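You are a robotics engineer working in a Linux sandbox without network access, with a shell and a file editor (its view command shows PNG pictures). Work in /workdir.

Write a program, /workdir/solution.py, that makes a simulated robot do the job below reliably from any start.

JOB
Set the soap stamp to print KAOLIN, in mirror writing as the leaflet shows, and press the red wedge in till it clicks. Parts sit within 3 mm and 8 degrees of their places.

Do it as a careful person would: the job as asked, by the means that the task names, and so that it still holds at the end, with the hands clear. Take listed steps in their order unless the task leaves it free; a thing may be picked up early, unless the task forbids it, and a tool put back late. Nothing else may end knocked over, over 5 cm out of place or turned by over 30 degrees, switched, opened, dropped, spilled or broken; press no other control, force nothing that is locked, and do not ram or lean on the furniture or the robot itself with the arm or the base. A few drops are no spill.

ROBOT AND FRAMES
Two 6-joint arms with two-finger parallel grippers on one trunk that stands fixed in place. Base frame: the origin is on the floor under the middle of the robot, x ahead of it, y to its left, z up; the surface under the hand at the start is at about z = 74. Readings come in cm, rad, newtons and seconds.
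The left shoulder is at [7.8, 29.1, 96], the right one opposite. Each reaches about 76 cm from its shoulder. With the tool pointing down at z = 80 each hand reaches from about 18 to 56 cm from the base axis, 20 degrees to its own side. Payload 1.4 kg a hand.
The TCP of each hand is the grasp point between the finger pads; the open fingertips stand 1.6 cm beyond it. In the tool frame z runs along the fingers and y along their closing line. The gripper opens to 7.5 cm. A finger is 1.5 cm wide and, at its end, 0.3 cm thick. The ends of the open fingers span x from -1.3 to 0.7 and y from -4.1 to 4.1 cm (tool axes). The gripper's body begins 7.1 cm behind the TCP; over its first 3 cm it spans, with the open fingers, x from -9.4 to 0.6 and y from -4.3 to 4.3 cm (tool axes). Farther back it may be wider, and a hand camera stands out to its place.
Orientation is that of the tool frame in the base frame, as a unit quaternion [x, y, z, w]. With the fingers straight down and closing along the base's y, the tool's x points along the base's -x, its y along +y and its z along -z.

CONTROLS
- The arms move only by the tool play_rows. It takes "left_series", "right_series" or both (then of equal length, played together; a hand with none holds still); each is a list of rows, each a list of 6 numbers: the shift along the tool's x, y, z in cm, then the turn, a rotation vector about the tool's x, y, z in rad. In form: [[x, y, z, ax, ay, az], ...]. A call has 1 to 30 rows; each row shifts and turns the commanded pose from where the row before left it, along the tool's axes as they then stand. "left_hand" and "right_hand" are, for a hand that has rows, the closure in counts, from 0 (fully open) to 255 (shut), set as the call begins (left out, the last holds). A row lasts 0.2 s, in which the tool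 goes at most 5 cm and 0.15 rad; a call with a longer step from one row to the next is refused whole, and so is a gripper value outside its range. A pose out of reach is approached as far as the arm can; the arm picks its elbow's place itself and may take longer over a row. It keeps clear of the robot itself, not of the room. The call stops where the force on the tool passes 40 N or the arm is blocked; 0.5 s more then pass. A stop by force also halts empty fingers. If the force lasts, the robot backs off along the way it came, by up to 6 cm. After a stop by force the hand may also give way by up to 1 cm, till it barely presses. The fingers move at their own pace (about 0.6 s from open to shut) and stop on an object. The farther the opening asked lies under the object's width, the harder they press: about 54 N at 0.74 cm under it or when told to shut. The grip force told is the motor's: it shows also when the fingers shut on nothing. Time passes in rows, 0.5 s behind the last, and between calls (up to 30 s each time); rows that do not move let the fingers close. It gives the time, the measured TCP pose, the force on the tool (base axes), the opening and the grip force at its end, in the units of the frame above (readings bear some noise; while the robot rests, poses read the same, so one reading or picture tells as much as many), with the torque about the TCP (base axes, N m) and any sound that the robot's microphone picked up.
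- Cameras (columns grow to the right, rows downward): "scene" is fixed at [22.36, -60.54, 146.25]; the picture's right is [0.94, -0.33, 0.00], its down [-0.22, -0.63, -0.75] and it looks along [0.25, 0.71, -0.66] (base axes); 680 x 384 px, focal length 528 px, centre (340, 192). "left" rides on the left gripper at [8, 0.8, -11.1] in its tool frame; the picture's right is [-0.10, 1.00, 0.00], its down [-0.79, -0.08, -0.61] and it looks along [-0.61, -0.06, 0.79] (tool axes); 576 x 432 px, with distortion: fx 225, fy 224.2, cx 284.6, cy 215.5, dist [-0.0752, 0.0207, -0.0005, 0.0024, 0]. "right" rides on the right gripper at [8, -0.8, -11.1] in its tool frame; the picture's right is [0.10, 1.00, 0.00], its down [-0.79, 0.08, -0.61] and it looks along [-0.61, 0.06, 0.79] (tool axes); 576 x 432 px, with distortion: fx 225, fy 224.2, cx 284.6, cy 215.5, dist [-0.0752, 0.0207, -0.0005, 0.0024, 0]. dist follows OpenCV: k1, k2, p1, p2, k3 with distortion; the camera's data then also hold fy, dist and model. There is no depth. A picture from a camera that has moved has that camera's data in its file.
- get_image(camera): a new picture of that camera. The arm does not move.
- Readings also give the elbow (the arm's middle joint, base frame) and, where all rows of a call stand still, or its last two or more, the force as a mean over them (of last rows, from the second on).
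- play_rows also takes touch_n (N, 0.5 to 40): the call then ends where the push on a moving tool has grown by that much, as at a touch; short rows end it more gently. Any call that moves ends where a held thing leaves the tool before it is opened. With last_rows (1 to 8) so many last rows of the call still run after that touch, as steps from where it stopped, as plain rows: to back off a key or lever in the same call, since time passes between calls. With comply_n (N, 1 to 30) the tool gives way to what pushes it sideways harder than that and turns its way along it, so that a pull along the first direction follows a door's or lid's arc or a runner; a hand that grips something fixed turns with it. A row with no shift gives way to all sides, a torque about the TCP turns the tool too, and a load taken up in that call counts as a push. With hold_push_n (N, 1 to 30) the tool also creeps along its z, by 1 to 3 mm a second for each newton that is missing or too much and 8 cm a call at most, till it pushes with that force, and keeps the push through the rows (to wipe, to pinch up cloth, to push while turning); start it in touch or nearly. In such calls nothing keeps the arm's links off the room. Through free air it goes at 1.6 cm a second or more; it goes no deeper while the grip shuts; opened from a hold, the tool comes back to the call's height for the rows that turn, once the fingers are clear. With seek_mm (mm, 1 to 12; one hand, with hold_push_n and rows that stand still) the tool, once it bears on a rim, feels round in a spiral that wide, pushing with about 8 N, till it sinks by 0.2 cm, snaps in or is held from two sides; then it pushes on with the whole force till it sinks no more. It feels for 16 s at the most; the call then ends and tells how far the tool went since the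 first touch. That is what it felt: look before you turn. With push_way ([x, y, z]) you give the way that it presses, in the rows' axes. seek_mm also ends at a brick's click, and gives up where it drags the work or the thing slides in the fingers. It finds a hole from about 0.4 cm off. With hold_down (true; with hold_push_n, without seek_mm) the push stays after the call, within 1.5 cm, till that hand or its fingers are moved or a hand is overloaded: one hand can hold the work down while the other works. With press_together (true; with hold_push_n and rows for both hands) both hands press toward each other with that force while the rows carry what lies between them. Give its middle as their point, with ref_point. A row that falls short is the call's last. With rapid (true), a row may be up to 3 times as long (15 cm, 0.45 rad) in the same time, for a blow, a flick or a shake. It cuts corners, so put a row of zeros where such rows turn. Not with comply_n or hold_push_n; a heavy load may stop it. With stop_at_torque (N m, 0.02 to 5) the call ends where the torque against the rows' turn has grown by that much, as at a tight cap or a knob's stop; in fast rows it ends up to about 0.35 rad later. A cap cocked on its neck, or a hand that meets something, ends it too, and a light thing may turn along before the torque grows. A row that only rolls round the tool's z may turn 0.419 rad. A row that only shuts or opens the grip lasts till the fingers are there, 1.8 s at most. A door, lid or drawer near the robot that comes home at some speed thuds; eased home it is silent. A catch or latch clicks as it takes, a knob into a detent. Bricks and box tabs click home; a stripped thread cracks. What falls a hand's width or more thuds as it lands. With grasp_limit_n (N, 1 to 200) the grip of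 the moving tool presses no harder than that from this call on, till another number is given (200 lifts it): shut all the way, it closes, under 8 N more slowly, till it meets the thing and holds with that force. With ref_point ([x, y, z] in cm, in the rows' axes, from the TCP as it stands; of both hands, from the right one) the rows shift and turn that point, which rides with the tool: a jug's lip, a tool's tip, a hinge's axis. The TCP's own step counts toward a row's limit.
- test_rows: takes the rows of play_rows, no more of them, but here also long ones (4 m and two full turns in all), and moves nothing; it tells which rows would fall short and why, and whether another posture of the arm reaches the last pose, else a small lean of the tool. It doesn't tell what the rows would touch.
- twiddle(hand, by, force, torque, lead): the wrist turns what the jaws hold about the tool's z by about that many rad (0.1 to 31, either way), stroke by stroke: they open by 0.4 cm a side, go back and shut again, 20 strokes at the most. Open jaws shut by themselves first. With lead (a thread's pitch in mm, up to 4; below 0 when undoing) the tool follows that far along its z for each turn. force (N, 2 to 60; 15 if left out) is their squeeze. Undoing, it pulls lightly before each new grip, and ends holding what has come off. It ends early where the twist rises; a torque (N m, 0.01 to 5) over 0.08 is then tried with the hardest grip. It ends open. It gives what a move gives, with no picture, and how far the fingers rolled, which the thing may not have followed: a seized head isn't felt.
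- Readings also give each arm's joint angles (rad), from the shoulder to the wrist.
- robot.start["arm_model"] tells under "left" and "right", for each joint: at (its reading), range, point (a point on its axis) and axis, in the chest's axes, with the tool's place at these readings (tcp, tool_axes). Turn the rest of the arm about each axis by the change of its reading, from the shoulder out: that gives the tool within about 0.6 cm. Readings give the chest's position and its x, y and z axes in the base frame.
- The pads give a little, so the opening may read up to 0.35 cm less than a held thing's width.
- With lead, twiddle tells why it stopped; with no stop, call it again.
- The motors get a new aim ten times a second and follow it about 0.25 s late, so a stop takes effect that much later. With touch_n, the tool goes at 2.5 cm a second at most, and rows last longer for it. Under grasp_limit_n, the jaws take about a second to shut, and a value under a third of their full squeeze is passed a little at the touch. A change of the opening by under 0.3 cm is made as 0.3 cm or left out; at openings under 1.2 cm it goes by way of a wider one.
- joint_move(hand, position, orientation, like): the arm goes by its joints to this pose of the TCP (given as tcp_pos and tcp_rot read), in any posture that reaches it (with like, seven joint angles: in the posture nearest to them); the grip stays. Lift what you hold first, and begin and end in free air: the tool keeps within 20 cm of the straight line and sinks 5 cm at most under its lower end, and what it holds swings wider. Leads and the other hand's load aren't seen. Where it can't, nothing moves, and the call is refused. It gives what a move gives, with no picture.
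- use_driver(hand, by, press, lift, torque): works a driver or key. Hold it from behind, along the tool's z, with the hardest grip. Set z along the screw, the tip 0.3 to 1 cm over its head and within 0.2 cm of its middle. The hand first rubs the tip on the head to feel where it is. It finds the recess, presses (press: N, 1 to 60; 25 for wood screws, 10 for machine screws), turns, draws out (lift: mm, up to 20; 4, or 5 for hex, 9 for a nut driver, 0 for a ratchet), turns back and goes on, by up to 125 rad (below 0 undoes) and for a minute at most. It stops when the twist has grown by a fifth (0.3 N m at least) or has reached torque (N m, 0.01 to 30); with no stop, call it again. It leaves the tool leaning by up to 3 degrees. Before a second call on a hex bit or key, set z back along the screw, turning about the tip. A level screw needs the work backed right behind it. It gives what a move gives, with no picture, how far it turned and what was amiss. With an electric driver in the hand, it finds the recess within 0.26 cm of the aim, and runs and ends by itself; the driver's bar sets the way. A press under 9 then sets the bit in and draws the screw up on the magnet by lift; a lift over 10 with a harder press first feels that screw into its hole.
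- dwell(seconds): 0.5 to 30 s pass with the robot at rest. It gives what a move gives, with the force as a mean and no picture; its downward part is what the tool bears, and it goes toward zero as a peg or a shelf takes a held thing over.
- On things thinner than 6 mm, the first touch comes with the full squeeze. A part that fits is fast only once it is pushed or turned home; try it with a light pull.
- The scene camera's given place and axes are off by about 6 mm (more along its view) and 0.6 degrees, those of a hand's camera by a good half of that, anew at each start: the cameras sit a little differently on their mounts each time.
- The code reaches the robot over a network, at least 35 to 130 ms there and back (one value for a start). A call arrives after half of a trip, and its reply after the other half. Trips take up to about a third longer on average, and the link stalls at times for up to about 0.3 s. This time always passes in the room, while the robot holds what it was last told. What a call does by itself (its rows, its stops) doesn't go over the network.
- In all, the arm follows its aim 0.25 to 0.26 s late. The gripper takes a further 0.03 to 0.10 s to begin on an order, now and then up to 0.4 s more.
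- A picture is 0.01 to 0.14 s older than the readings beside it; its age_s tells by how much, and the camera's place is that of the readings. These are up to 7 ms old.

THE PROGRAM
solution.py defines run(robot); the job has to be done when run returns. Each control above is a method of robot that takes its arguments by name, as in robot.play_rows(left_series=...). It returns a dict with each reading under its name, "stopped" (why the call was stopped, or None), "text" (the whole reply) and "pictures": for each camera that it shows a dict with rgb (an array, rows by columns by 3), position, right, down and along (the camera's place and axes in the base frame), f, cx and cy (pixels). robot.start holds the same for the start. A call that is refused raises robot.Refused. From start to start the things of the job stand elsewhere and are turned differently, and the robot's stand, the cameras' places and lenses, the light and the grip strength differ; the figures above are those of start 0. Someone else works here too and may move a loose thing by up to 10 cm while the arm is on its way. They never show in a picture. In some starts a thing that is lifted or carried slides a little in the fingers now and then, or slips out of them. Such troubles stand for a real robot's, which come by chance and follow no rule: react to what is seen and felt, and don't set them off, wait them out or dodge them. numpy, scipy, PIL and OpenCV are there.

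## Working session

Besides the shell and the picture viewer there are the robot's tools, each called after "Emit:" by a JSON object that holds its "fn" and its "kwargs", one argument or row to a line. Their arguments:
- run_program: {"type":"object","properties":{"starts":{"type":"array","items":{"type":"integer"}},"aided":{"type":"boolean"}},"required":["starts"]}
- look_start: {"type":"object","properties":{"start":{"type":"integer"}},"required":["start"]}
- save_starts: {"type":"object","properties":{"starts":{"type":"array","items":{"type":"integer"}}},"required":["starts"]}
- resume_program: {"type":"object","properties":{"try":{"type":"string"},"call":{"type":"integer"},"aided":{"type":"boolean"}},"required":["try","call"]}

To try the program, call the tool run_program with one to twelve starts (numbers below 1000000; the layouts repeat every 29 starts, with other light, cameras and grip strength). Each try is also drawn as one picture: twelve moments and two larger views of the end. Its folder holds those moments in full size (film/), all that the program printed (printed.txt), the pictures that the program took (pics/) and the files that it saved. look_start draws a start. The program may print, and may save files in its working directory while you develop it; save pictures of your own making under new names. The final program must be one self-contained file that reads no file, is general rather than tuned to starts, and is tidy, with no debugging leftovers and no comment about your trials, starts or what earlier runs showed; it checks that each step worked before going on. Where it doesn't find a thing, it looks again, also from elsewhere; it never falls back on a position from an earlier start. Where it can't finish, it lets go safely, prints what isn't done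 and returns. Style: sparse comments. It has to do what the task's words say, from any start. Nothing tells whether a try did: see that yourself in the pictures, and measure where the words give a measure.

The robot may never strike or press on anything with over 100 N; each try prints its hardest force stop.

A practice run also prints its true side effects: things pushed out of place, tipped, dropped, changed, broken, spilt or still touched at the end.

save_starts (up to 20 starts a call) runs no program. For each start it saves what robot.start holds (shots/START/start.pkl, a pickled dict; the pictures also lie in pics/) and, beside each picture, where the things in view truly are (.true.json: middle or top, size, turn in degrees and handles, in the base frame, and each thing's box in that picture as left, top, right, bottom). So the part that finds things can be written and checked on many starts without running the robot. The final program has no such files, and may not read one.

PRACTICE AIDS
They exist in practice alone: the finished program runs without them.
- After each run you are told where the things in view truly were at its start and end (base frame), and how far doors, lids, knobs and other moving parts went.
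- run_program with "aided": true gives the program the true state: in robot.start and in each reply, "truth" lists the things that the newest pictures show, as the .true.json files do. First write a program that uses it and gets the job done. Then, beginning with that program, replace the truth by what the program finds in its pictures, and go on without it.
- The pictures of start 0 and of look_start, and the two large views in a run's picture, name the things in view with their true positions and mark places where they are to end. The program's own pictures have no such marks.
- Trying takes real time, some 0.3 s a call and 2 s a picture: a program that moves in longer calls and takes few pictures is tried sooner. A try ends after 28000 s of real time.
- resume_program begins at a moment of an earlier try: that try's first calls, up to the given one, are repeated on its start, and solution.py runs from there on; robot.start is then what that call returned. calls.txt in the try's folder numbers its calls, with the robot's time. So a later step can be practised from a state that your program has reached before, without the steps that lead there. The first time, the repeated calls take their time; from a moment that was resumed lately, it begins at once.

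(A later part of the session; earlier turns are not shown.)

```bash
cd /workdir && cat src/p3_world.py
```

```text
# ---------------------------------------------------------------- what is known

TABLE_Z = 74.0


class Belief:
    """A joint Gaussian over named vectors."""

    def __init__(self):
        self.mean, self.covariance, self.index = np.zeros(0), np.zeros((0, 0)), {}

    def __getitem__(self, key):
        return self.mean[self.index[key]]

    def reset(self, key, spread, mean=0.0):
        if key not in self.index:
            self.index[key] = len(self.mean) + np.arange(len(spread))
            self.mean, self.covariance = (np.pad(a, (0, len(spread))) for a in (self.mean, self.covariance))
        self.loosen(key, spread, keep=0)
        self.mean[self.index[key]] = mean

    def loosen(self, key, spread, keep=1.0):
        i = self.index[key]
        self.mean[i] *= keep
        self.covariance[i] *= keep
        self.covariance[:, i] *= keep
        self.covariance[i, i] += np.square(spread)

    def update(self, keys, residual, noise, gate=26):
        """Pulls residual() toward zero, unless it is too far off to be believed."""
        i = np.concatenate([self.index[key] for key in keys])
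        mean = self.mean[i]

        def residual_at(x):
            self.mean[i] = x
            return residual()

        H, r = jacobian(residual_at, mean), residual_at(mean)
        S = H @ self.covariance[np.ix_(i, i)] @ H.T + noise
        if r @ np.linalg.solve(S, r) > gate:
            return False
        gain = self.covariance[:, i] @ H.T @ inv(S)
        self.mean -= gain @ r
        self.covariance -= gain @ S @ gain.T
        return True


@lru_cache(64)
def levers(q):
    """How far the hand's weight hangs out from each joint."""
    return -jacobian(lambda x: apply(forward(np.zeros(3), x), (-4, 0, -12)), np.array(q))[2]


# What lies between an arm's readings and its true pose: spread and mean.
ARM_ERRORS = {
    "zero": ([0.002, 0.003, 0.004, 0.022, 0.026, 0.04], [0, 0, 0.005, 0, 0, 0]),
    "sag": ([0, 1e-4, 5e-5, 7e-4, 22e-4, 0], [0, 2e-4, 0, 7e-4, 20e-4, 0]),
    "play": ([0.0015], [0.004]),
    "drift": ([0.001, 0.001, 0.001, 0.004, 0.004, 0.004], 0),
    "stand": ([0.3, 0.3, 0.3, 0.008, 0.008, 0.008], 0),
    "mount": ([0.35, 0.35, 0.35, 0.003, 0.003, 0.003], 0),
    "range": ([0.013, 0.01], [0.013, -0.012]),
}


class Limb:
    """One arm's readings, and the true poses that follow from them."""

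    def __init__(self, hand, start, belief):
        self.hand, self.belief = hand, belief
        self.keys = [(hand, kind) for kind in ARM_ERRORS]
        for key, (spread, mean) in zip(self.keys, ARM_ERRORS.values()):
            belief.reset(key, spread, mean)
        model = start["arm_model"][hand]
        self.base = np.r_[model["point"][0][:2], model["point"][1][2]] + start["chest position"]
        self.sense = 0
        self.finger_fits = 0
        self.read(start)
        self.mount = inv(self.read_pose) @ View(start["pictures"][hand]).read_pose
        self.last_look = self.joints

    def read(self, reply):
        self.read_pose = pose(reply[f"{self.hand}_tcp_pos"],
                              Rotation.from_quat(reply[f"{self.hand}_tcp_rot"]).as_matrix())
        self.joints = inverse(self.base, self.read_pose)
        self.opening = reply[f"{self.hand}_gripper_width"]

    def error(self, kind):
        return self.belief[self.hand, kind]

    def slack(self, q, sense):
        """True joints less read joints; sense is the way the base joint last turned."""
        slack = self.error("zero") + self.error("drift") + self.error("sag") * levers(tuple(q))
        slack[0] -= self.error("play")[0] * sense
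        return slack

    def stand(self):
        return pose(self.base) @ step(self.error("stand")) @ pose(-self.base)

    def tool(self, q=None, sense=None):
        q, sense = (self.joints, self.sense) if q is None else (q, sense)
        return self.stand() @ forward(self.base, q + self.slack(q, sense))

    def camera(self, q=None, sense=None):
        return self.tool(q, sense) @ self.lens()

    def lens(self):
        return self.mount @ step(self.error("mount"))

    def joints_for(self, T, sense=0):
        """The readings at which the tool truly has this pose, or these poses close to each other."""
        q = inverse(self.base, inv(self.stand()) @ T)
        return q - self.slack(q.reshape(-1, 6)[-1], sense)

    def begin_look(self, view):
        self.joints = inverse(self.base, view.read_pose @ inv(self.mount))
        keep = 0.85 * np.exp(-norm(self.joints - self.last_look) / 0.5)
        self.belief.loosen((self.hand, "drift"), np.multiply(ARM_ERRORS["drift"][0], np.sqrt(1 - keep ** 2)), keep)
        self.belief.loosen((self.hand, "zero"), np.multiply(ARM_ERRORS["zero"][0], 0.03))
        self.last_look = self.joints

    def see_fingers(self, view):
        fit = fit_fingers(view, inv(self.lens()), self.opening)
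        if fit.cost < 0.2:
            self.finger_fits += self.belief.update(
                [(self.hand, "mount")], lambda: step_between(fit.pose, inv(self.lens()))[:3], 0.07 ** 2 * np.eye(3))

    def hide_hand(self, view):
        for side in (-1, 1):
            for piece in finger_pieces(self.opening, side):
                view.cover(view.hidden, apply(inv(self.lens()), piece), 3)
        row, column = int(view.centre[1] + 0.2 * view.focal[1]), int(view.centre[0])
        view.hidden[row:, column - 200:column + 200] = 1


def resting(name, M):
    """M set flat on the table, on the face that it is nearest to lying on."""
    axis = 2 if name == HOLDER else abs(M[2, :3]).argmax()
    up = M[:3, axis] * np.sign(M[2, axis])
    R = Rotation.align_vectors([UP], [up])[0].as_matrix() @ M[:3, :3]
    return pose((*M[:2, 3], TABLE_Z + (0 if name == HOLDER else SIZE[name][axis] / 2)), R)


def upright(M):
    return M[2, 2] > 0.5


def flipped_like(name, M, like):
    return M @ spin(np.pi) if name in SYMMETRIC and np.trace(M[:3, :2].T @ like[:3, :2]) < 0 else M


def prior_of(spread):
    return np.diag(np.array(spread) ** -2.0)


def turned_prior(prior, M):
    """A prior given in the table's axes, in those of a part at M."""
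    R = np.kron(np.eye(2), M[:3, :3])
    return R.T @ prior @ R


@dataclass
class Part:
    parent: str
    anchor: np.ndarray
    seen_from: float = np.inf


ON_TABLE = np.array([3, 3, 0.01, 0.003, 0.003, 0.3])
FALLEN_SPREAD = np.array([0.4, 0.4, 0.01, 0.003, 0.003, 0.1])
IN_HAND = np.array([0.15, 0.02, 0.15, 0.015, 0.03, 0.01])
IN_HOLDER = np.array([0.25, 0.04, 0.05, 0.02, 0.03, 0.02])
SLID = np.array([0.3, 0.02, 0.4, 0.03, 0.2, 0.02])
NUDGED = np.array([0.15, 0.15, 0, 0, 0, 0.02])
# What a fit is off by: a share of its range, then its pose.
FIT_NOISE = {TABLE: (0.016, [0.025, 0.025, 0.02, 0.02, 0.02, 0.014]),
             HAND: (0.04, [0.03, 0.03, 0.03, 0.04, 0.04, 0.03]),
             HOLDER: (0.016, [0.03, 0.02, 0.03, 0.02, 0.015, 0.008])}
BLOCK_PRIOR = prior_of([1, 1, 1, 0.07, 0.07, 0.5])
FALLEN_PRIOR = prior_of([1, 1, 0.1, 0.02, 0.02, 0.5])
HOLDER_PRIOR = prior_of([1, 1, 1, 0.07, 0.07, 0.2])
HELD_PRIOR = prior_of([0.4, 0.4, 0.4, 0.1, 0.1, 0.1])
SEATED_PRIOR = prior_of([0.3, 0.3, 0.02, 0.003, 0.003, 0.01])
POSTURES = [turn(deg(axis)) for axis in ((0, 0, 0), (180, 0, 0), (90, 0, 0), (-90, 0, 0), (0, 90, 0), (0, -90, 0))]
WORK_AREA = (np.array([48.0, 8.0]), np.array([29.0, 42.0]))


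class World:
    """Where the parts and the hands truly are, from all pictures so far."""

    def __init__(self, start):
        self.belief = Belief()
        self.limbs = {hand: Limb(hand, start, self.belief) for hand in HANDS}
        self.parts, self.last_place = {}, {}
        self.spots, self.view, self.holder_due = [], None, False
        self.clutter = Clutter()

    def put(self, name, parent, anchor, spread):
        self.parts[name] = Part(parent, anchor, self.parts[name].seen_from if name in self.parts else np.inf)
        self.belief.reset(name, spread)

    def forget(self, name):
        self.last_place[name] = self.place(name)[:2, 3]
        del self.parts[name]

    def attach(self, limb, name):
        """The fingers centre the block between them and square it up."""
        M = inv(limb.tool()) @ self.place(name)
        across = M[:3, abs(M[1, :3]).argmax()]
        R = Rotation.align_vectors([(0, np.sign(across[1]), 0)], [across])[0].as_matrix()
        self.put(name, limb.hand, pose(M[:3, 3] * (1, 0, 1), R @ M[:3, :3]), IN_HAND)

    def detach(self, name, parent):
        M = self.place(name)
        if parent == TABLE:
            self.put(name, TABLE, resting(name, M), ON_TABLE)
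        else:
            self.put(name, HOLDER, flipped_like(name, slot(name), inv(self.place(HOLDER)) @ M), IN_HOLDER)

    def on(self, parent):
        if parent == HOLDER and HOLDER not in self.parts:
            return []
        return [name for name, part in self.parts.items() if part.parent == parent and name != HOLDER]

    def excess(self, name):
        """How far a part in the holder stands toward the red end from its place."""
        return max(self.local(name)[0, 3] - slot(name)[0, 3], 0)

    def row_excess(self, name):
        return sum(self.excess(other) for other in ORDER[:ORDER.index(name)][-1:])

    def local(self, name):
        x, anchor = self.belief[name], self.parts[name].anchor
        return pose(anchor[:3, 3] + x[:3], turn(x[3:]) @ anchor[:3, :3])

    def place(self, name):
        parent = self.parts[name].parent
        if parent == TABLE:
            return self.local(name)
        return (self.place(HOLDER) if parent == HOLDER else self.limbs[parent].tool()) @ self.local(name)

    def strays(self):
        """Small things on the open table that have no name yet."""
        spots = [xy for xy in self.spots if np.all(abs(xy - WORK_AREA[0]) < WORK_AREA[1] - (3, 0))
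                 and self.clutter.distance(np.array([(*xy, TABLE_Z + 2)]))[0] > 1
                 and self.clutter.bare_share(xy, 2.5, 4) > 0.6]
        if HOLDER in self.parts:
            holder = inv(self.place(HOLDER))
            spots = [xy for xy in spots if np.any(abs(apply(holder, (*xy, TABLE_Z))[:2]) > BASE_HALF + 0.5)]
        return spots

    def expected(self, limb, name):
        return inv(limb.camera()) @ self.place(name)

    def weigh(self, limb, name, fit):
        parent = self.parts[name].parent
        if parent == HOLDER:
            return self.weigh_top(limb, name, fit)
        kind = int(name == HOLDER)
        ranging, spread = FIT_NOISE[HOLDER if kind else TABLE if parent == TABLE else HAND]
        ray = np.r_[inv(fit.pose)[:3, 3] - kind * RIM * UP, 0, 0, 0]
        noise = inv(fit.information) * (1 + 3 * kind) + np.outer(ray, ray) * ranging ** 2 + np.diag(spread) ** 2

        def residual():
            M = flipped_like(name, self.expected(limb, name), fit.pose)
            return step_between(fit.pose, M) - fit.offset - limb.error("range")[kind] * ray * norm(ray) / 28

        return self.belief.update(limb.keys + [name], residual, noise)

    def weigh_top(self, limb, name, fit):
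        """Of a block in the row, only the direction of its top is told by a picture."""
        top = shoulder(name) * UP
        seen = apply(fit.pose, top)
        return self.belief.update(limb.keys + [name, HOLDER],
                                  lambda: np.cross(apply(self.expected(limb, name), top), seen / norm(seen)),
                                  0.06 ** 2 * np.eye(3))

    def weigh_moved(self, limb, name, fit, spread):
        """As weigh, but where the fit is too far off, the part may have moved by this much."""
        if self.weigh(limb, name, fit):
            return True
        self.belief.loosen(name, spread)
        return self.weigh(limb, name, fit)

    def note(self, limb, name, fit):
        """Takes in a part seen on the table; a far sighting doesn't overrule a nearer one."""
        distance, known = norm(fit.pose[:3, 3]), self.parts.get(name)
        if known and (known.parent != TABLE or not upright(known.anchor)):
            return False
        M = resting(name, limb.camera() @ fit.pose)
        if not (known and self.weigh(limb, name, fit)):
            if known and np.all(abs(step_between(M, flipped_like(name, self.place(name), M))) < 8 * NUDGED + 0.1):
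                return distance < 30 and self.weigh_moved(limb, name, fit, 3 * NUDGED)
            rivals = [other for other in self.on(TABLE) if norm(self.place(other)[:2, 3] - M[:2, 3]) < 1.3]
            rivals = set(rivals + [name] * bool(known))
            if distance > 30 and any(self.parts[other].seen_from < distance for other in rivals):
                return False
            for other in rivals - {name}:
                self.forget(other)
            self.put(name, TABLE, M, ON_TABLE)
            if not self.weigh(limb, name, fit):
                self.forget(name)
                return False
        self.parts[name].seen_from = min(self.parts[name].seen_from, distance)
        return True

    def covered(self, view, camera, names, grow=2):
        mask = view.hidden.copy()
        for name in names:
            corners = apply(inv(camera) @ self.place(name), outline(name))
            if corners[:, 2].min() > 2:
                view.cover(mask, corners, grow)
        return mask

    def see_held(self, view, limb, name):
        self.belief.loosen(name, SLID / 10)
        patch = Patch(view, name, self.expected(limb, name), 16, np.zeros_like(view.hidden), HAND)
        for sunk in (0, 0.4, 0.8):
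            fit = patch.fit(name, inv(limb.camera()) @ raised(self.place(name), -sunk), HELD_PRIOR, 10)
            if fit.cost < 0.22:
                return self.weigh_moved(limb, name, fit, SLID)
        return False

    def track(self, limb, name, setting=None):
        """Whether a known block shows in the last picture, however flat the view of it."""
        if name not in self.parts:
            return False
        view, M, parent = self.view, self.expected(limb, name), self.parts[name].parent
        mask, prior = view.hidden, HELD_PRIOR
        if parent == HOLDER:
            top = box_corners(SIZE[name] / 2 + 0.05, shoulder(name), SIZE[name][2] / 2)
            mask, prior = view.hidden | (1 - view.cover(np.zeros_like(mask), apply(M, top), 2)), SEATED_PRIOR
        fit = Patch(view, name, M, 10, mask, setting or parent).fit(name, M, prior, 10)
        return fit.cost < 0.25 and self.weigh_moved(limb, name, fit, NUDGED)

    def sighting(self, limb):
        return self.view, limb, limb.joints, limb.sense

    def see_fallen(self, name, xy, sightings):
        """Tells from several pictures on which face the part lies at xy, if it is there."""
        others = [other for other in self.on(TABLE) + [HOLDER] * (HOLDER in self.parts) if other != name]
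        looks = []
        for view, limb, q, sense in sightings:
            camera = limb.camera(q, sense)
            mask, M = self.covered(view, camera, others), inv(camera) @ pose((*xy, TABLE_Z + 1))
            if view.free(view.project(apply(M, outline(name))), mask).sum() > 5:
                looks.append((camera, Silhouette(view, name, M, mask), Patch(view, name, M, 16, mask)))
        if not looks:
            return False

        def matched(M):
            poses, overlaps = [], []
            for camera, silhouette, _ in looks:
                seen, overlap = silhouette.match(inv(camera) @ M)
                ray = camera[:3, :3] @ seen[:3, 3]
                poses.append(pose(camera[:3, 3] + ray * (M[2, 3] - camera[2, 3]) / ray[2], M[:3, :3]))
                overlaps.append(overlap)
            return np.mean(overlaps) - 0.3 * np.var(poses, 0).sum(), poses

        def drawn(overlap, poses):
            fits = [patch.fit(name, inv(camera) @ M, turned_prior(FALLEN_PRIOR, M))
                    for M, (camera, _, patch) in zip(poses, looks)]
            score = np.mean([np.log(fit.total + 1) + 2 * min(fit.cost, 0.5) for fit in fits]) - 5 * overlap
            return score, resting(name, looks[-1][0] @ fits[-1].pose)

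        guesses = [matched(resting(name, pose((*xy, 0)) @ spin(yaw) @ pose(R=R)))
                   for R in POSTURES for yaw in deg(np.arange(0, 360, 10))]
        likely = []
        for overlap, poses in sorted(guesses, key=lambda guess: -guess[0]):
            turns = [turn_of(inv(poses[0]) @ flipped_like(name, other[0], poses[0])) for _, other in likely]
            if overlap > 0.7 and len(likely) < 12 and all(norm(t) > 0.5 for t in turns):
                likely.append((overlap, poses))
        if not likely:
            return False
        M = min((drawn(*guess) for guess in likely), key=lambda entry: entry[0])[1]
        self.put(name, TABLE, M, FALLEN_SPREAD)
        self.spots = [spot for spot in self.spots if norm(spot - M[:2, 3]) > 2]
        return True

    def see_holder(self, view, limb, search):
        mask = self.covered(view, limb.camera(), self.on(HOLDER) + self.on(TABLE))
        self.holder_due = False
        if HOLDER in self.parts and norm(self.expected(limb, HOLDER)[:3, 3]) < 50:
            M = self.expected(limb, HOLDER)
            if view.free(view.project(apply(M, outline(HOLDER)))).sum() > 1:
                fit = fit_holder(view, M, HOLDER_PRIOR, mask)
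                self.holder_due = fit.total > 30
                if fit.cost < 0.3 and self.weigh(limb, HOLDER, fit):
                    return True
                if fit.cost < 0.15 and self.holder_due and norm(M[:3, 3]) < 30:
                    return self.weigh_moved(limb, HOLDER, fit, 3 * NUDGED)
        if not search:
            return False
        guess, score = holder_guess(view, inv(limb.camera()) @ pose((*WORK_AREA[0], TABLE_Z)), WORK_AREA[1])
        if score < (0.35 if self.on(HOLDER) else 0.6):
            return False
        fit = fit_holder(view, guess, HOLDER_PRIOR, view.hidden)
        return fit.cost < 0.3 and stripe_shown(view, fit.pose) and self.note(limb, HOLDER, fit)

    def see_blocks(self, view, limb, middle, half):
        mask = self.covered(view, limb.camera(), [HOLDER] * (HOLDER in self.parts) + self.on(HOLDER))
        camera = limb.camera()

        def plain(xy):
            """Whether a block there would show well."""
            M = pose((*xy, TABLE_Z + 1.2))
            pixels = view.project(apply(inv(camera) @ M, outline(WEDGE)))
            away = camera[:3, 3] - M[:3, 3]
            return (norm(away) < 46 and away[2] > np.sin(deg(36)) * norm(away) and view.free(pixels, mask).all()
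                    and np.all(abs(xy - middle) < half))

        level = inv(camera) @ pose((*middle, TABLE_Z + 1.2))
        spots = [(camera @ M)[:2, 3] for M in block_spots(view, level, half, mask)]
        due = [self.place(name)[:2, 3] for name in self.on(TABLE)]
        due = [xy for xy in due if plain(xy) and all(norm(xy - spot) > 1.5 for spot in spots)]
        self.spots = [xy for xy in self.spots if not plain(xy) and all(norm(xy - spot) > 2 for spot in spots)]
        seen = set()
        for xy in filter(plain, spots + due):
            hints = [(name, self.expected(limb, name)) for name in self.on(TABLE) if norm(self.place(name)[:2, 3] - xy) < 1.5]
            if any(not upright(self.place(name)) for name, _ in hints):
                continue
            found = identify(view, inv(camera) @ pose((*xy, TABLE_Z + 1.2)), BLOCK_PRIOR, mask, hints)
            if found and found[0] not in seen and self.note(limb, *found):
                seen.add(found[0])
        known = [self.place(name)[:2, 3] for name in self.on(TABLE)]
        spots = [xy for xy in spots if coloured(view, inv(camera) @ pose((*xy, TABLE_Z + 1.2)))]
        self.spots = [xy for xy in self.spots + spots if all(norm(xy - other) > 2 for other in known)]
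        return seen

    def observe(self, hand, picture, area=None, holder_wanted=False):
        """Takes in a picture and tells which parts it showed; area is where to look for loose blocks."""
        limb, view = self.limbs[hand], View(picture)
        limb.begin_look(view)
        if limb.opening > FULL_OPENING - 0.3 and limb.finger_fits < 4:
            limb.see_fingers(view)
        limb.hide_hand(view)
        seen = {name for name in self.on(hand) if self.see_held(view, limb, name)}
        view.hidden = self.covered(view, limb.camera(), self.on(hand), 3)
        if self.see_holder(view, limb, holder_wanted or HOLDER not in self.parts):
            seen.add(HOLDER)
        if area is not None:
            seen |= self.see_blocks(view, limb, *area)
            parts = self.covered(view, limb.camera(), seen - set(self.on(hand)), 4) > view.hidden
            self.clutter.add(view, limb, parts, [self.place(name)[:2, 3] for name in seen])
        self.view = view
        return seen


class Clutter:
    """How high other things may stand: a place is free where the table was seen through it."""

    ORIGIN, SHAPE = np.array([10.0, -60.0, TABLE_Z]), (80, 135, 36)
    UNSEEN, LOW, EDGE = 18.0, 3.0, 23.0

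    def __init__(self):
        self.cells = np.moveaxis(np.indices(self.SHAPE[:2]), 0, -1) + self.ORIGIN[:2]
        self.heights = self.UNSEEN + np.maximum(self.cells[..., 0] - 68, 0)
        self.near_parts = np.zeros(self.SHAPE[:2], bool)
        self.waiting, self.distances = [], None

    def add(self, view, limb, parts, places):
        for xy in places:
            self.near_parts |= norm(self.cells - xy, axis=-1) < 14
        brassy, ruddy = cv2.blur(view.brassy, (5, 5)), cv2.blur(view.ruddy, (5, 5))
        table = (brassy > -0.09) & (brassy < 0.15) & (ruddy > -0.05) & (ruddy < 0.12) & (view.image[..., 1] > 0.3)
        table = cv2.morphologyEx((table & (view.hidden == 0)).astype(np.uint8), cv2.MORPH_OPEN, np.ones((5, 5)))
        _, labels, stats, _ = cv2.connectedComponentsWithStats(table)
        table = (table > 0) & (stats[labels, cv2.CC_STAT_AREA] > 12000)
        blocked = cv2.dilate((~(table | parts)).astype(np.uint8), np.ones((3, 3)))
        self.waiting.append((view, blocked, limb, limb.joints, limb.sense))

    def carve(self):
        """Done as late as can be, when the cameras' poses are known best."""
        levels = np.arange(26)
        voxels = np.moveaxis(np.indices((*self.SHAPE[:2], len(levels))), 0, -1) + self.ORIGIN
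        for view, blocked, limb, q, sense in self.waiting:
            camera = limb.camera(q, sense)
            points = apply(inv(camera), voxels)
            distance = norm(points, axis=-1)
            free = (view.free(view.project(points), blocked) & (points[..., 2] > 0.45 * distance)
                    & (camera[2, 3] - voxels[..., 2] > 0.45 * distance))
            free = free[..., :-1] & free[..., 1:]
            self.heights = np.minimum(self.heights, np.where(free.any(-1), free.argmax(-1), np.inf))
        self.waiting = []
        # Polished things mirror the table, so away from the parts anything at all counts as tall.
        heights = np.where(self.near_parts | (self.heights < 2), self.heights, np.maximum(self.heights, self.UNSEEN))
        heights[(heights <= self.LOW) | (self.cells[..., 0] < self.EDGE)] = 0
        self.distances = ndimage.distance_transform_edt(np.arange(self.SHAPE[2]) >= heights[..., None])

    def distance(self, points):
        if self.waiting:
            self.carve()
        return ndimage.map_coordinates(self.distances, np.moveaxis(points - self.ORIGIN, -1, 0),
                                       order=1, mode="nearest") - 0.5

    def bare_share(self, xy, inner, outer):
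        if self.waiting:
            self.carve()
        away = norm(self.cells - xy, axis=-1)
        return np.mean(self.heights[(away >= inner) & (away < outer)] <= 1)
```

```bash
cd /workdir && cat src/p2_vision.py
```

```text
# ---------------------------------------------------------------- pictures

class View:
    """A hand camera's picture, its colours divided by the table's."""

    def __init__(self, picture):
        self.focal = np.array([picture["f"], picture.get("fy", picture["f"])])
        self.centre = np.array([picture["cx"], picture["cy"]])
        self.dist = np.array(picture.get("dist", np.zeros(5)), float)
        self.read_pose = pose(picture["position"],
                              np.array([picture["right"], picture["down"], picture["along"]]).T)
        rgb = picture["rgb"].astype(np.float32) + 2
        self.shape = rgb.shape[:2]
        r, g, b = rgb[:self.shape[0] // 2:3, ::3].reshape(-1, 3).T
        woody = (r > g) & (r < 1.4 * g) & (b < 0.92 * g) & (b > 0.55 * g) & (g > 45)
        if woody.sum() < 50:
            woody[:] = True
        tint = np.array([np.median((r / g)[woody]), 1, np.median((b / g)[woody])])
        self.image = rgb / (tint * np.median(g[woody])).astype(np.float32)
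        r, g, b = self.image.transpose(2, 0, 1)
        self.yellow = g - b
        self.brassy = (g - b) / (g + 0.05)
        self.ruddy = (r - g) / (r + 0.05)
        self.hidden = np.zeros(self.shape, np.uint8)

    def project(self, points):
        depth = np.maximum(points[..., 2], 0.05)
        x, y = np.clip(points[..., 0] / depth, -3, 3), np.clip(points[..., 1] / depth, -3, 3)
        k1, k2, p1, p2, k3 = self.dist
        r = x * x + y * y
        s = 1 + r * (k1 + r * (k2 + r * k3))
        return np.stack([x * s + 2 * p1 * x * y + p2 * (r + 2 * x * x),
                         y * s + p1 * (r + 2 * y * y) + 2 * p2 * x * y], -1) * self.focal + self.centre

    def ray(self, pixel):
        K = np.array([[self.focal[0], 0, self.centre[0]], [0, self.focal[1], self.centre[1]], [0, 0, 1]])
        return np.r_[cv2.undistortPoints(np.array([[pixel]], float), K, self.dist).ravel(), 1]

    def sample(self, pixels, image=None, outside=0.0):
        pixels = pixels.astype(np.float32)
        return cv2.remap(self.image if image is None else image, pixels[..., 0], pixels[..., 1],
                         cv2.INTER_LINEAR, borderValue=(outside,) * 4)

    def plane(self, M, xs, ys):
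        """The pixels of a grid in the xy plane of M."""
        x, y = np.meshgrid(xs, ys)
        return self.project(apply(M, np.stack([x, y, 0 * x], -1)))

    def steep(self, M, xs, ys, least):
        """Which points of that grid the camera looks down on by more than this angle."""
        x, y = np.meshgrid(xs, ys)
        camera = inv(M)[:3, 3]
        return np.arctan2(camera[2], np.hypot(x - camera[0], y - camera[1])) > least

    def cover(self, mask, points, grow=0):
        hull = cv2.convexHull(np.round(np.clip(self.project(points), -2000, 2000)).astype(np.int32))
        cv2.fillConvexPoly(mask, hull, 1)
        if grow:
            cv2.polylines(mask, [hull], True, 1, 2 * grow)
        return mask

    def free(self, pixels, mask=None):
        u, v = np.round(pixels[..., 0]).astype(int), np.round(pixels[..., 1]).astype(int)
        inside = (u > 2) & (v > 2) & (u < self.shape[1] - 3) & (v < self.shape[0] - 3)
        mask = self.hidden if mask is None else mask
        return inside & (mask[v * inside, u * inside] == 0)


@dataclass
class Fit:
    pose: np.ndarray
    cost: float
    information: np.ndarray = None
    offset: np.ndarray = None
    total: float = 0.0


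def solve_step(J, r, prior, moved):
    information, gradient = J.T @ J, J.T @ r
    return np.linalg.solve(information + prior, gradient - prior @ moved), information, gradient


def settle_fit(M, cost, information, gradient, total=0.0):
    information = information + 1e-2 * np.eye(6)
    return Fit(M, cost, information, np.linalg.solve(information, gradient), total)


# ---------------------------------------------------------------- edges in a picture

def line_marks(a, b, inward, spacing):
    """Rows of (point, direction, inward) along a straight edge."""
    a, b = np.array(a, float), np.array(b, float)
    count = max(1, round(norm(b - a) / spacing))
    return [(a + (b - a) * (k + 0.5) / count, (b - a) / norm(b - a), inward) for k in range(count)]


def edge_offsets(view, coarse, fine, pixels, normals, reach):
    """Where along each normal the picture rises, and by how much."""
    def profiles(image, s):
        grid, along = pixels[:, None] + s[..., None] * normals[:, None], (normals[:, ::-1] * (1, -1))[:, None]
        return sum(view.sample(grid + k * along, image) for k in (-1, 0, 1)) / 3

    s = np.arange(-reach, reach + 0.1, 0.5)[None]
    rise = profiles(coarse, s + 1) - profiles(coarse, s - 1)
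    k = (rise * np.exp(-0.5 * (s / reach) ** 2)).argmax(1)
    offsets = s[0, k]
    for _ in range(3):
        window = profiles(fine, offsets[:, None] + np.arange(-2, 2.1, 0.5))
        share = np.clip((window - window[:, :1]) / np.maximum(window[:, -1:] - window[:, :1], 1e-3), 0, 1)
        offsets = offsets + 2.25 - 0.5 * share.sum(1)
    return offsets, rise[np.arange(len(k)), k]


def fit_edges(view, M, marks_for, coarse, fine, prior, reaches, mask):
    """Fits edges that rise inward; the cost is the share of the visible ones that are missing."""
    start = M
    for reach in reaches:
        points, directions, inward = marks_for(inv(M)[:3, 3]).transpose(1, 0, 2)
        pixels = view.project(apply(M, points))
        normals = (view.project(apply(M, points + 0.01 * directions)) - pixels)[:, ::-1] * (1, -1)
        normals *= np.sign(((view.project(apply(M, points + 0.01 * inward)) - pixels) * normals).sum(1))[:, None]
        normals /= norm(normals, axis=1, keepdims=True) + 1e-9
        shown = np.all([view.free(pixels + k * normals, mask) for k in (-2, 0, 2)], 0)
        if shown.sum() < 12:
            return Fit(M, 1.0, total=shown.sum())
        points, pixels, normals = points[shown], pixels[shown], normals[shown]
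        offsets, rise = edge_offsets(view, coarse, fine, pixels, normals, reach)
        J = jacobian(lambda x: (view.project(apply(M @ step(x), points)) * normals).sum(1), np.zeros(6))
        x = np.zeros(6)
        for spread in (reach, reach / 2, reach / 4):
            weight = (rise > 0.12) / (1 + ((offsets - J @ x) / spread) ** 2) / (0.3 * reach)
            x, information, gradient = solve_step(J * weight[:, None], offsets * weight, prior,
                                                  step_between(start, M))
        cost = 1 - np.mean((rise > 0.12) & (abs(offsets - J @ x) < 0.8))
        M, gradient = M @ step(x), gradient - information @ x
    return settle_fit(M, cost, information, gradient, shown.sum())


def holder_marks(camera):
    marks = []
    for axis, sign in product((0, 1), (-1, 1)):
        out, across = np.eye(3)[axis] * sign, np.eye(3)[1 - axis] * (FRAME_HALF[1 - axis] - 0.15)
        wall_shown = camera @ out > FRAME_HALF[axis]
        if axis == 1 or sign < 0 or camera @ out > FRAME_HALF[axis] + 3:
            middle = out * FRAME_HALF[axis] + UP * (FRAME_FOOT if wall_shown else RIM)
            marks += line_marks(middle - across, middle + across, UP if wall_shown else -out, 0.25)
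    marks += line_marks((STRIPE[0], -1.4, RIM), (STRIPE[0], 1.4, RIM), (-1, 0, 0), 0.35)
    return np.array(marks)


def fit_holder(view, M, prior, mask, reaches=(8, 4, 2, 2)):
    return fit_edges(view, M, holder_marks, np.minimum(view.brassy, 0.45), view.yellow, prior, reaches, mask)


def finger_marks(opening):
    marks = []
    for side in (-1, 1):
        tip, middle = finger_pieces(opening, side)[:2]
        marks += line_marks(tip[0], tip[2], (0, 0, -1), 0.3) * 3
        marks += line_marks(tip[1], tip[5], (1, 0, 0), 0.25)
        for piece in (tip, middle):
            marks += line_marks(piece[2], piece[6], (0, -side, 0), 0.25)
    return np.array(marks)


def fit_fingers(view, M, opening):
    """The tool's pose in the camera, from the outline of the open fingers."""
    dark = -cv2.cvtColor(view.image, cv2.COLOR_RGB2GRAY)
    marks = finger_marks(opening)
    prior = np.diag(np.repeat([0.5, 0.003], 3) ** -2.0)
    return fit_edges(view, M, lambda camera: marks, -np.sqrt(-dark), dark, prior, (10, 6, 3, 2, 2),
                     np.zeros_like(view.hidden))


def stripe_shown(view, M):
    pixels = view.plane(M @ pose((0, 0, RIM)), [np.mean(STRIPE[:2])], np.linspace(-1.2, 1.2, 7))
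    red = (view.sample(pixels, view.ruddy) > 0.33) & (view.sample(pixels, view.brassy) < 0.25)
    return np.mean(red & view.free(pixels)) > 0.5


HOLDER_GRID = 0.4


@lru_cache(None)
def holder_templates():
    axis = np.arange(-18, 19) * HOLDER_GRID
    gx, gy = np.meshgrid(axis, axis)
    templates = []
    for angle in deg(np.arange(0, 360, 6)):
        x, y = gx * np.cos(angle) + gy * np.sin(angle), gy * np.cos(angle) - gx * np.sin(angle)
        beyond = np.maximum(abs(x) - FRAME_HALF[0], abs(y) - FRAME_HALF[1])
        brass = np.clip(-beyond / HOLDER_GRID + 0.5, 0, 1) - ((beyond > 0.4) & (beyond < 1.4))
        red = (x > PATCH[0]) & (beyond < 0)
        templates.append((angle, (brass * (1 - red)).astype(np.float32), red.astype(np.float32)))
    return templates


def holder_guess(view, M, half):
    """The likeliest pose of the holder on the table within half of M, and how well it matches."""
    xs, ys = (np.arange(-h - 7.2, h + 7.3, HOLDER_GRID) for h in half)
    pixels = view.plane(M @ pose((0, 0, RIM - 0.3)), xs, ys)
    shown = view.free(pixels) & view.steep(M, xs, ys, deg(30))
    red = (np.clip(view.sample(pixels, view.ruddy) / 0.2 - 1.5, 0, 1) * shown
           * (view.sample(pixels, view.brassy) < 0.2)).astype(np.float32)
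    brass = (np.clip(view.sample(pixels, view.brassy) / 0.15 - 1.2, 0, 1) * shown).astype(np.float32)
    best = (-1, M)
    for angle, brass_shape, red_shape in holder_templates():
        score = (cv2.matchTemplate(brass, brass_shape, cv2.TM_CCORR)
                 + 2 * np.minimum(cv2.matchTemplate(red, red_shape, cv2.TM_CCORR), 20)) / 240
        _, top, _, (column, row) = cv2.minMaxLoc(score)
        if top > best[0]:
            best = (top, M @ pose((xs[column + 18], ys[row + 18], 0)) @ spin(angle))
    return best[1], best[0]


# ---------------------------------------------------------------- blocks in a picture

TEXEL, BLUR = 0.03, 0.57
TINTS = {"face": (0.23, 0.24, 0.27), "letter": (1.18, 1.28, 1.37), "flank": (0.56, 0.59, 0.58),
         "ochre": (0.7, 0.56, 0.26), "red": (0.69, 0.255, 0.28)}
COLOUR_AXES = np.array([[0.35, 0.35, 0.35], [0.9, -0.9, 0], [0.35, 0.35, -0.7]], np.float32).T


@lru_cache(None)
def glyph_texture(name):
    x, y = np.meshgrid(np.arange(-25, 26) * TEXEL, np.arange(-35, 36) * TEXEL)
    return np.clip(0.5 - glyph_distance(name, x, y) / (1.5 * TEXEL), 0, 1).astype(np.float32)


class Patch:
    """Compares the picture round one block with a drawing of that block."""

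    def __init__(self, view, name, M, margin, mask, setting=TABLE):
        self.view, self.setting = view, setting
        pixels = view.project(apply(M, outline(name)))
        self.low = np.maximum(np.floor(pixels.min(0)).astype(int) - margin, 0)
        high = np.minimum(np.ceil(pixels.max(0)).astype(int) + margin + 1, view.shape[::-1])
        self.window = np.s_[self.low[1]:high[1], self.low[0]:high[0]]
        self.image = view.image[self.window]
        self.open = (mask[self.window] == 0).astype(np.float32)
        self.size = self.image.shape[1::-1]
        self.u, self.v = (np.arange(n, dtype=np.float32) for n in self.size)

    def polygon(self, corners):
        edge = np.roll(corners, -1, 0) - corners
        edge /= norm(edge, axis=1, keepdims=True) + 1e-6
        e, c = edge[:, :, None, None], corners[:, :, None, None]
        depth = (self.u - c[:, 0]) * e[:, 1] - (self.v[:, None] - c[:, 1]) * e[:, 0]
        inside = np.clip(depth + 0.5, 0, 1)
        return np.maximum(inside[0] + inside[2] - 1, 0) * np.maximum(inside[1] + inside[3] - 1, 0)

    def glyph(self, name, M, z):
        corners = box_corners((25 * TEXEL, 35 * TEXEL), z, z)[:4]
        pixels = (self.view.project(apply(M, corners)) - self.low) * 3 + 1
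        H = cv2.getPerspectiveTransform(np.float32([(0, 0), (50, 0), (50, 70), (0, 70)]), np.float32(pixels))
        return cv2.warpPerspective(glyph_texture(name), H, (3 * self.size[0], 3 * self.size[1]))

    def layers(self, name, M):
        """How much of each pixel every face covers, then the letter's top and its flanks."""
        corners, faces = solid(name)
        points = apply(M, corners)
        pixels = (self.view.project(points) - self.low).astype(np.float32)
        a, b, c = (points[faces[:, i]] for i in range(3))
        shown = (np.cross(b - a, c - b) * a).sum(1) < 0
        out = np.zeros((*self.size[::-1], len(faces) + 2), np.float32)
        for k in np.flatnonzero(shown):
            out[..., k] = self.polygon(pixels[faces[k]])
        if name != WEDGE and shown[0]:
            top, middle, foot = (self.glyph(name, M, SIZE[name][2] / 2 - RELIEF * k) for k in (0, 0.5, 1))
            whole = cv2.resize(np.maximum(np.maximum(top, middle), foot), self.size, interpolation=cv2.INTER_AREA)
            out *= (1 - whole)[..., None]
            out[..., -2] = cv2.resize(top, self.size, interpolation=cv2.INTER_AREA)
            out[..., -1] = whole - out[..., -2]
        return cv2.GaussianBlur(out, (5, 5), BLUR)

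    def explain(self, name, layers, weight):
        """The backdrop and the colours that fit these layers best."""
        body = layers.sum(2)
        around = (body < 0.02).astype(np.float32) + 1e-6
        near, far = (cv2.GaussianBlur(np.dstack([self.image * around[..., None], around]), (0, 0), s)
                     for s in (1.5, 5))
        mix = near + 0.02 * far
        backdrop = mix[..., :3] / mix[..., 3:]
        n = layers.shape[2]
        tints = ["red"] * n if name == WEDGE else ["face"] + ["ochre"] * (n - 3) + ["letter", "flank"]
        usual = np.array([TINTS[t] for t in tints], np.float32)
        A = layers.reshape(-1, n) * weight.reshape(-1, 1)
        b = (self.image - backdrop * (1 - body)[..., None]).reshape(-1, 3) * weight.reshape(-1, 1)
        guess = A @ usual
        usual = usual * np.clip((guess * b).sum() / ((guess * guess).sum() + 1e-6), 0.2, 2)
        hold = 1.0 + 0.004 * body.sum()
        colours = np.linalg.solve(A.T @ A + hold * np.eye(n), A.T @ b + hold * usual).astype(np.float32)
        return backdrop, colours, usual

    @staticmethod
    def paint(layers, backdrop, colours):
        return layers @ colours + backdrop * (1 - layers.sum(2, keepdims=True))

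    def fit(self, name, M, prior, rounds=7):
        start, weight = M, self.open
        pixel = norm(M[:3, 3]) / self.view.focal[0]
        nudges = np.array([0.2, 0.2, 0.2, 0.15, 0.15, 0.15]) * pixel
        for k in range(rounds):
            layers = self.layers(name, M)
            backdrop, colours, usual = self.explain(name, layers, weight)
            drawn = self.paint(layers, backdrop, colours)
            level = float(usual[0, 0] / TINTS["red" if name == WEDGE else "face"][0])
            error = (self.image - drawn) @ COLOUR_AXES / level
            square = (error ** 2).sum(2)
            weight = self.open / np.sqrt(1 + square / (0.3 if k < 2 else 0.12) ** 2)
            J = np.stack([(self.paint(self.layers(name, M @ step(h * e)), backdrop, colours) - drawn)
                          @ COLOUR_AXES / (h * level) for h, e in zip(nudges, np.eye(6))], -1)
            scale = weight[..., None] / 0.15
            x, information, gradient = solve_step((J * scale[..., None]).reshape(-1, 6).astype(float),
                                                  (error * scale).ravel(), prior, step_between(start, M))
            size = max(norm(x[:3]), norm(x[3:])) / pixel
            if k == rounds - 1 or (size < 0.1 and k > 1):
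                break
            M = M @ step(x * min(1, 3 / size))
        total = (self.open * np.log1p(square / 0.1 ** 2)).sum()
        cost = self.misfit(name, M, layers, self.paint(layers, backdrop, usual), square) if level > 0.25 else 1.0
        return settle_fit(M, cost, information, gradient, total)

    def misfit(self, name, M, layers, expected, square):
        """Under 0.15 where the drawing is right, over 0.2 where it is wrong or mostly hidden."""
        body = layers.sum(2)
        corners = self.view.project(apply(M, outline(name)[4 * (self.setting == HOLDER):])).astype(np.float32)
        if (body * self.open).sum() < 0.5 * cv2.contourArea(cv2.convexHull(corners)) + 10:
            return 1.0
        seen = cv2.dilate(body, np.ones((3, 3))) * self.open
        error = np.sqrt(np.average(np.minimum(square, 0.3), weights=seen))
        if name == WEDGE:
            red = (self.view.ruddy[self.window] > 0.35) & (self.view.brassy[self.window] < 0.25)
            ring = cv2.dilate(body, np.ones((9, 9))) * (1 - cv2.dilate(body, np.ones((3, 3)))) * self.open
            unlike = 1 - np.average(red, weights=seen * body ** 4)
            unlike += (self.setting == TABLE) * (red * ring).sum() / (ring.sum() + 1)
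        else:
            face = layers[..., [0, -2, -1]].sum(2)
            side = (body - face) ** 8 * self.open
            unlike = (side * (self.view.brassy[self.window] < 0.2)).sum() / (side.sum() + 5)
            if self.setting != HAND and (face * self.open).sum() > 0.1 * body.sum():
                (a, b), (_, c) = np.cov(self.image[..., 2].ravel(), expected[..., 2].ravel(),
                                        aweights=(face ** 4 * self.open).ravel()) + 1e-6
                unlike += 1 - b / np.sqrt(a * c) * min(1, abs(b) / c / 0.6)
        return float(np.hypot(error * (0.7 if self.setting == HAND else 1), 0.6 * unlike))


LETTER_GRID, LETTER_TURNS = 0.1, deg(np.arange(0, 360, 6))


@lru_cache(None)
def letter_templates():
    axis = np.arange(-11, 12) * LETTER_GRID
    gx, gy = np.meshgrid(axis, axis)
    keys, shapes, masks = [], [], []
    for name, angle in product(STROKES, LETTER_TURNS):
        if name in SYMMETRIC and angle >= np.pi:
            continue
        x, y = gx * np.cos(angle) + gy * np.sin(angle), gy * np.cos(angle) - gx * np.sin(angle)
        mask = ((abs(x) < SIZE[name][0] / 2 - 0.05) & (abs(y) < 0.93)).ravel().astype(float)
        shape = np.clip(0.5 - glyph_distance(name, x, y) / 0.24, 0, 1).ravel()
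        shape = (shape - shape @ mask / mask.sum()) * mask
        keys.append((name, angle))
        shapes.append(shape / norm(shape))
        masks.append(mask)
    return keys, np.array(shapes, np.float32), np.array(masks, np.float32)


def letter_guesses(view, M, reach=9, most=6, names=STROKES):
    """Likely (name, pose) of a letter block standing near M, a level frame at a block's middle."""
    keys, shapes, masks = letter_templates()
    axis = np.arange(-11 - reach, 12 + reach) * LETTER_GRID
    top = view.sample(view.plane(M @ pose((0, 0, 1.17)), axis, axis), outside=1.0)[..., 2]
    windows = np.lib.stride_tricks.sliding_window_view(np.ascontiguousarray(top), (23, 23)).reshape(-1, 529)
    count = masks.sum(1)
    spread = np.maximum(windows ** 2 @ masks.T - (windows @ masks.T) ** 2 / count, 0)
    score = windows @ shapes.T / np.sqrt(spread + 0.01 * count)
    best, guesses = score.max(0), []
    for k in np.argsort(-best) if best.max() > 0.55 else []:
        name, angle = keys[k]
        if best[k] < best.max() - 0.3 or len(guesses) == most:
            break
        period = np.pi if name in SYMMETRIC else 2 * np.pi
        if name in names and all(name != n or abs(wrap(angle - a, period)) > 0.8 for n, a, _ in guesses):
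            row, column = divmod(score[:, k].argmax(), 2 * reach + 1)
            shift = ((column - reach) * LETTER_GRID, (row - reach) * LETTER_GRID, 0)
            guesses.append((name, angle, M @ pose(shift) @ spin(angle)))
    return [(name, guess) for name, _, guess in guesses]


def block_spots(view, M, half, mask):
    """Level frames, at the height of M, on the small things that stand out from the table."""
    grid = 0.25
    xs, ys = (np.arange(-h - 3, h + 3.1, grid) for h in half)
    pixels = view.plane(M, xs, ys)
    blue = np.ascontiguousarray(view.image[..., 2])
    table = cv2.morphologyEx(cv2.blur(blue, (7, 7)), cv2.MORPH_CLOSE, np.ones((61, 61)))
    dark = np.clip((0.72 - blue / np.minimum(table, 1.1)) / 0.2, 0, 1)
    shown = (view.free(pixels, mask) & view.steep(M, xs, ys, deg(32))).astype(np.float32)
    dark = view.sample(pixels, dark) * shown
    radius = np.hypot(*np.mgrid[-13:14, -13:14]) * grid
    kernels = [k.astype(np.float32) / k.sum() for k in (radius < 1.1, (radius > 2.3) & (radius < 3.2))]
    middle, ring = (cv2.filter2D(dark, -1, k) / (cv2.filter2D(shown, -1, k) + 0.02) for k in kernels)
    score = cv2.GaussianBlur(middle - ring, (0, 0), 1.5) * (cv2.filter2D(shown, -1, kernels[0]) > 0.9)
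    rows, columns = np.nonzero((score > 0.3) & (score == cv2.dilate(score, np.ones((11, 11)))))
    return [M @ pose((xs[c], ys[r], 0)) for r, c in zip(rows, columns)]


def coloured(view, M):
    """Whether there is more than a shadow at M."""
    axis = np.linspace(-1, 1, 11)
    pixels = view.plane(M, axis, axis)
    return np.mean((abs(view.sample(pixels, view.brassy) - 0.06) > 0.18) | (view.sample(pixels, view.ruddy) > 0.3)) > 0.3


def wedge_guesses(view, M, reach=1.6):
    axis = np.arange(-reach, reach, 0.1)
    pixels = view.plane(M, axis, axis)
    rows, columns = np.nonzero((view.sample(pixels, view.ruddy) > 0.4) & (view.sample(pixels, view.brassy) < 0.25))
    if len(rows) < 120:
        return []
    middle = M @ pose((axis[columns].mean(), axis[rows].mean(), 0))
    return [(WEDGE, middle @ spin(angle)) for angle in deg(np.arange(0, 180, 30))]


class Silhouette:
    """The pixels round M that have the colour of the part's plain faces."""

    def __init__(self, view, name, M, mask):
        self.view, self.name = view, name
        radius = int(3.2 * view.focal[0] / M[2, 3])
        self.low = np.round(view.project(M[:3, 3])).astype(int) - radius
        grid = np.stack(np.meshgrid(*(low + np.arange(2 * radius + 1) for low in self.low)), -1)
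        brassy, ruddy = view.sample(grid, view.brassy), view.sample(grid, view.ruddy)
        coloured = (ruddy > 0.3) & (brassy < 0.25) if name == WEDGE else (brassy > 0.24) & (ruddy < 0.4)
        self.open = view.free(grid, mask).astype(np.float32)
        self.shape = coloured * self.open

    def match(self, M):
        """M moved across the view to where it fits best, and the overlap there from 0 to 1."""
        corners, faces = solid(self.name)
        points = apply(M, corners)
        pixels = self.view.project(points)
        low = np.floor(pixels.min(0))
        drawn = np.zeros((np.ceil(pixels.max(0)) - low + 1).astype(int)[::-1] * 2, np.uint8)
        for a, b, c, d in faces[int(self.name != WEDGE):]:
            if np.cross(points[b] - points[a], points[c] - points[b]) @ points[a] < 0:
                cv2.fillConvexPoly(drawn, np.round((pixels[[a, b, c, d]] - low + 0.25) * 32).astype(np.int32), 1, shift=4)
        drawn = cv2.resize(drawn.astype(np.float32), None, fx=0.5, fy=0.5, interpolation=cv2.INTER_AREA)
        if np.any(np.greater(drawn.shape, self.shape.shape)):
            return M, 0.0
        both, shown = (cv2.matchTemplate(image, drawn, cv2.TM_CCORR) for image in (self.shape, self.open))
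        _, overlap, _, place = cv2.minMaxLoc(both / (shown + self.shape.sum() - both + 1))
        ray = self.view.ray(self.view.project(M[:3, 3]) + self.low + place - low)
        return pose(ray * M[2, 3], M[:3, :3]), overlap


def identify(view, M, prior, mask, hints=()):
    """The part that stands at M as (name, fit), or None where that isn't clear."""
    guesses = wedge_guesses(view, M @ pose((0, 0, -0.15))) or letter_guesses(view, M)
    if not guesses or view.free(view.project(apply(guesses[0][1], outline(WEDGE))), mask).sum() < 7:
        return None
    patch = Patch(view, *guesses[0], 7, mask)
    tried = []
    for name, guess in [*hints, *guesses]:
        tried.append((name, patch.fit(name, guess, prior, 5)))
        if len(tried) == 2 + len(hints) and name != WEDGE and min(fit.cost for _, fit in tried) > 0.4:
            return None
    tried.sort(key=lambda t: t[1].total)
    name, fit = tried[0]
    period = np.pi if name in SYMMETRIC else 2 * np.pi
    rivals = [f.total for n, f in tried if n != name or abs(wrap(heading(inv(fit.pose) @ f.pose), period)) > 0.4]
    if fit.cost > 0.2 or min(rivals, default=np.inf) < 1.06 * fit.total:
        return None
    return name, patch.fit(name, fit.pose, prior)
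```

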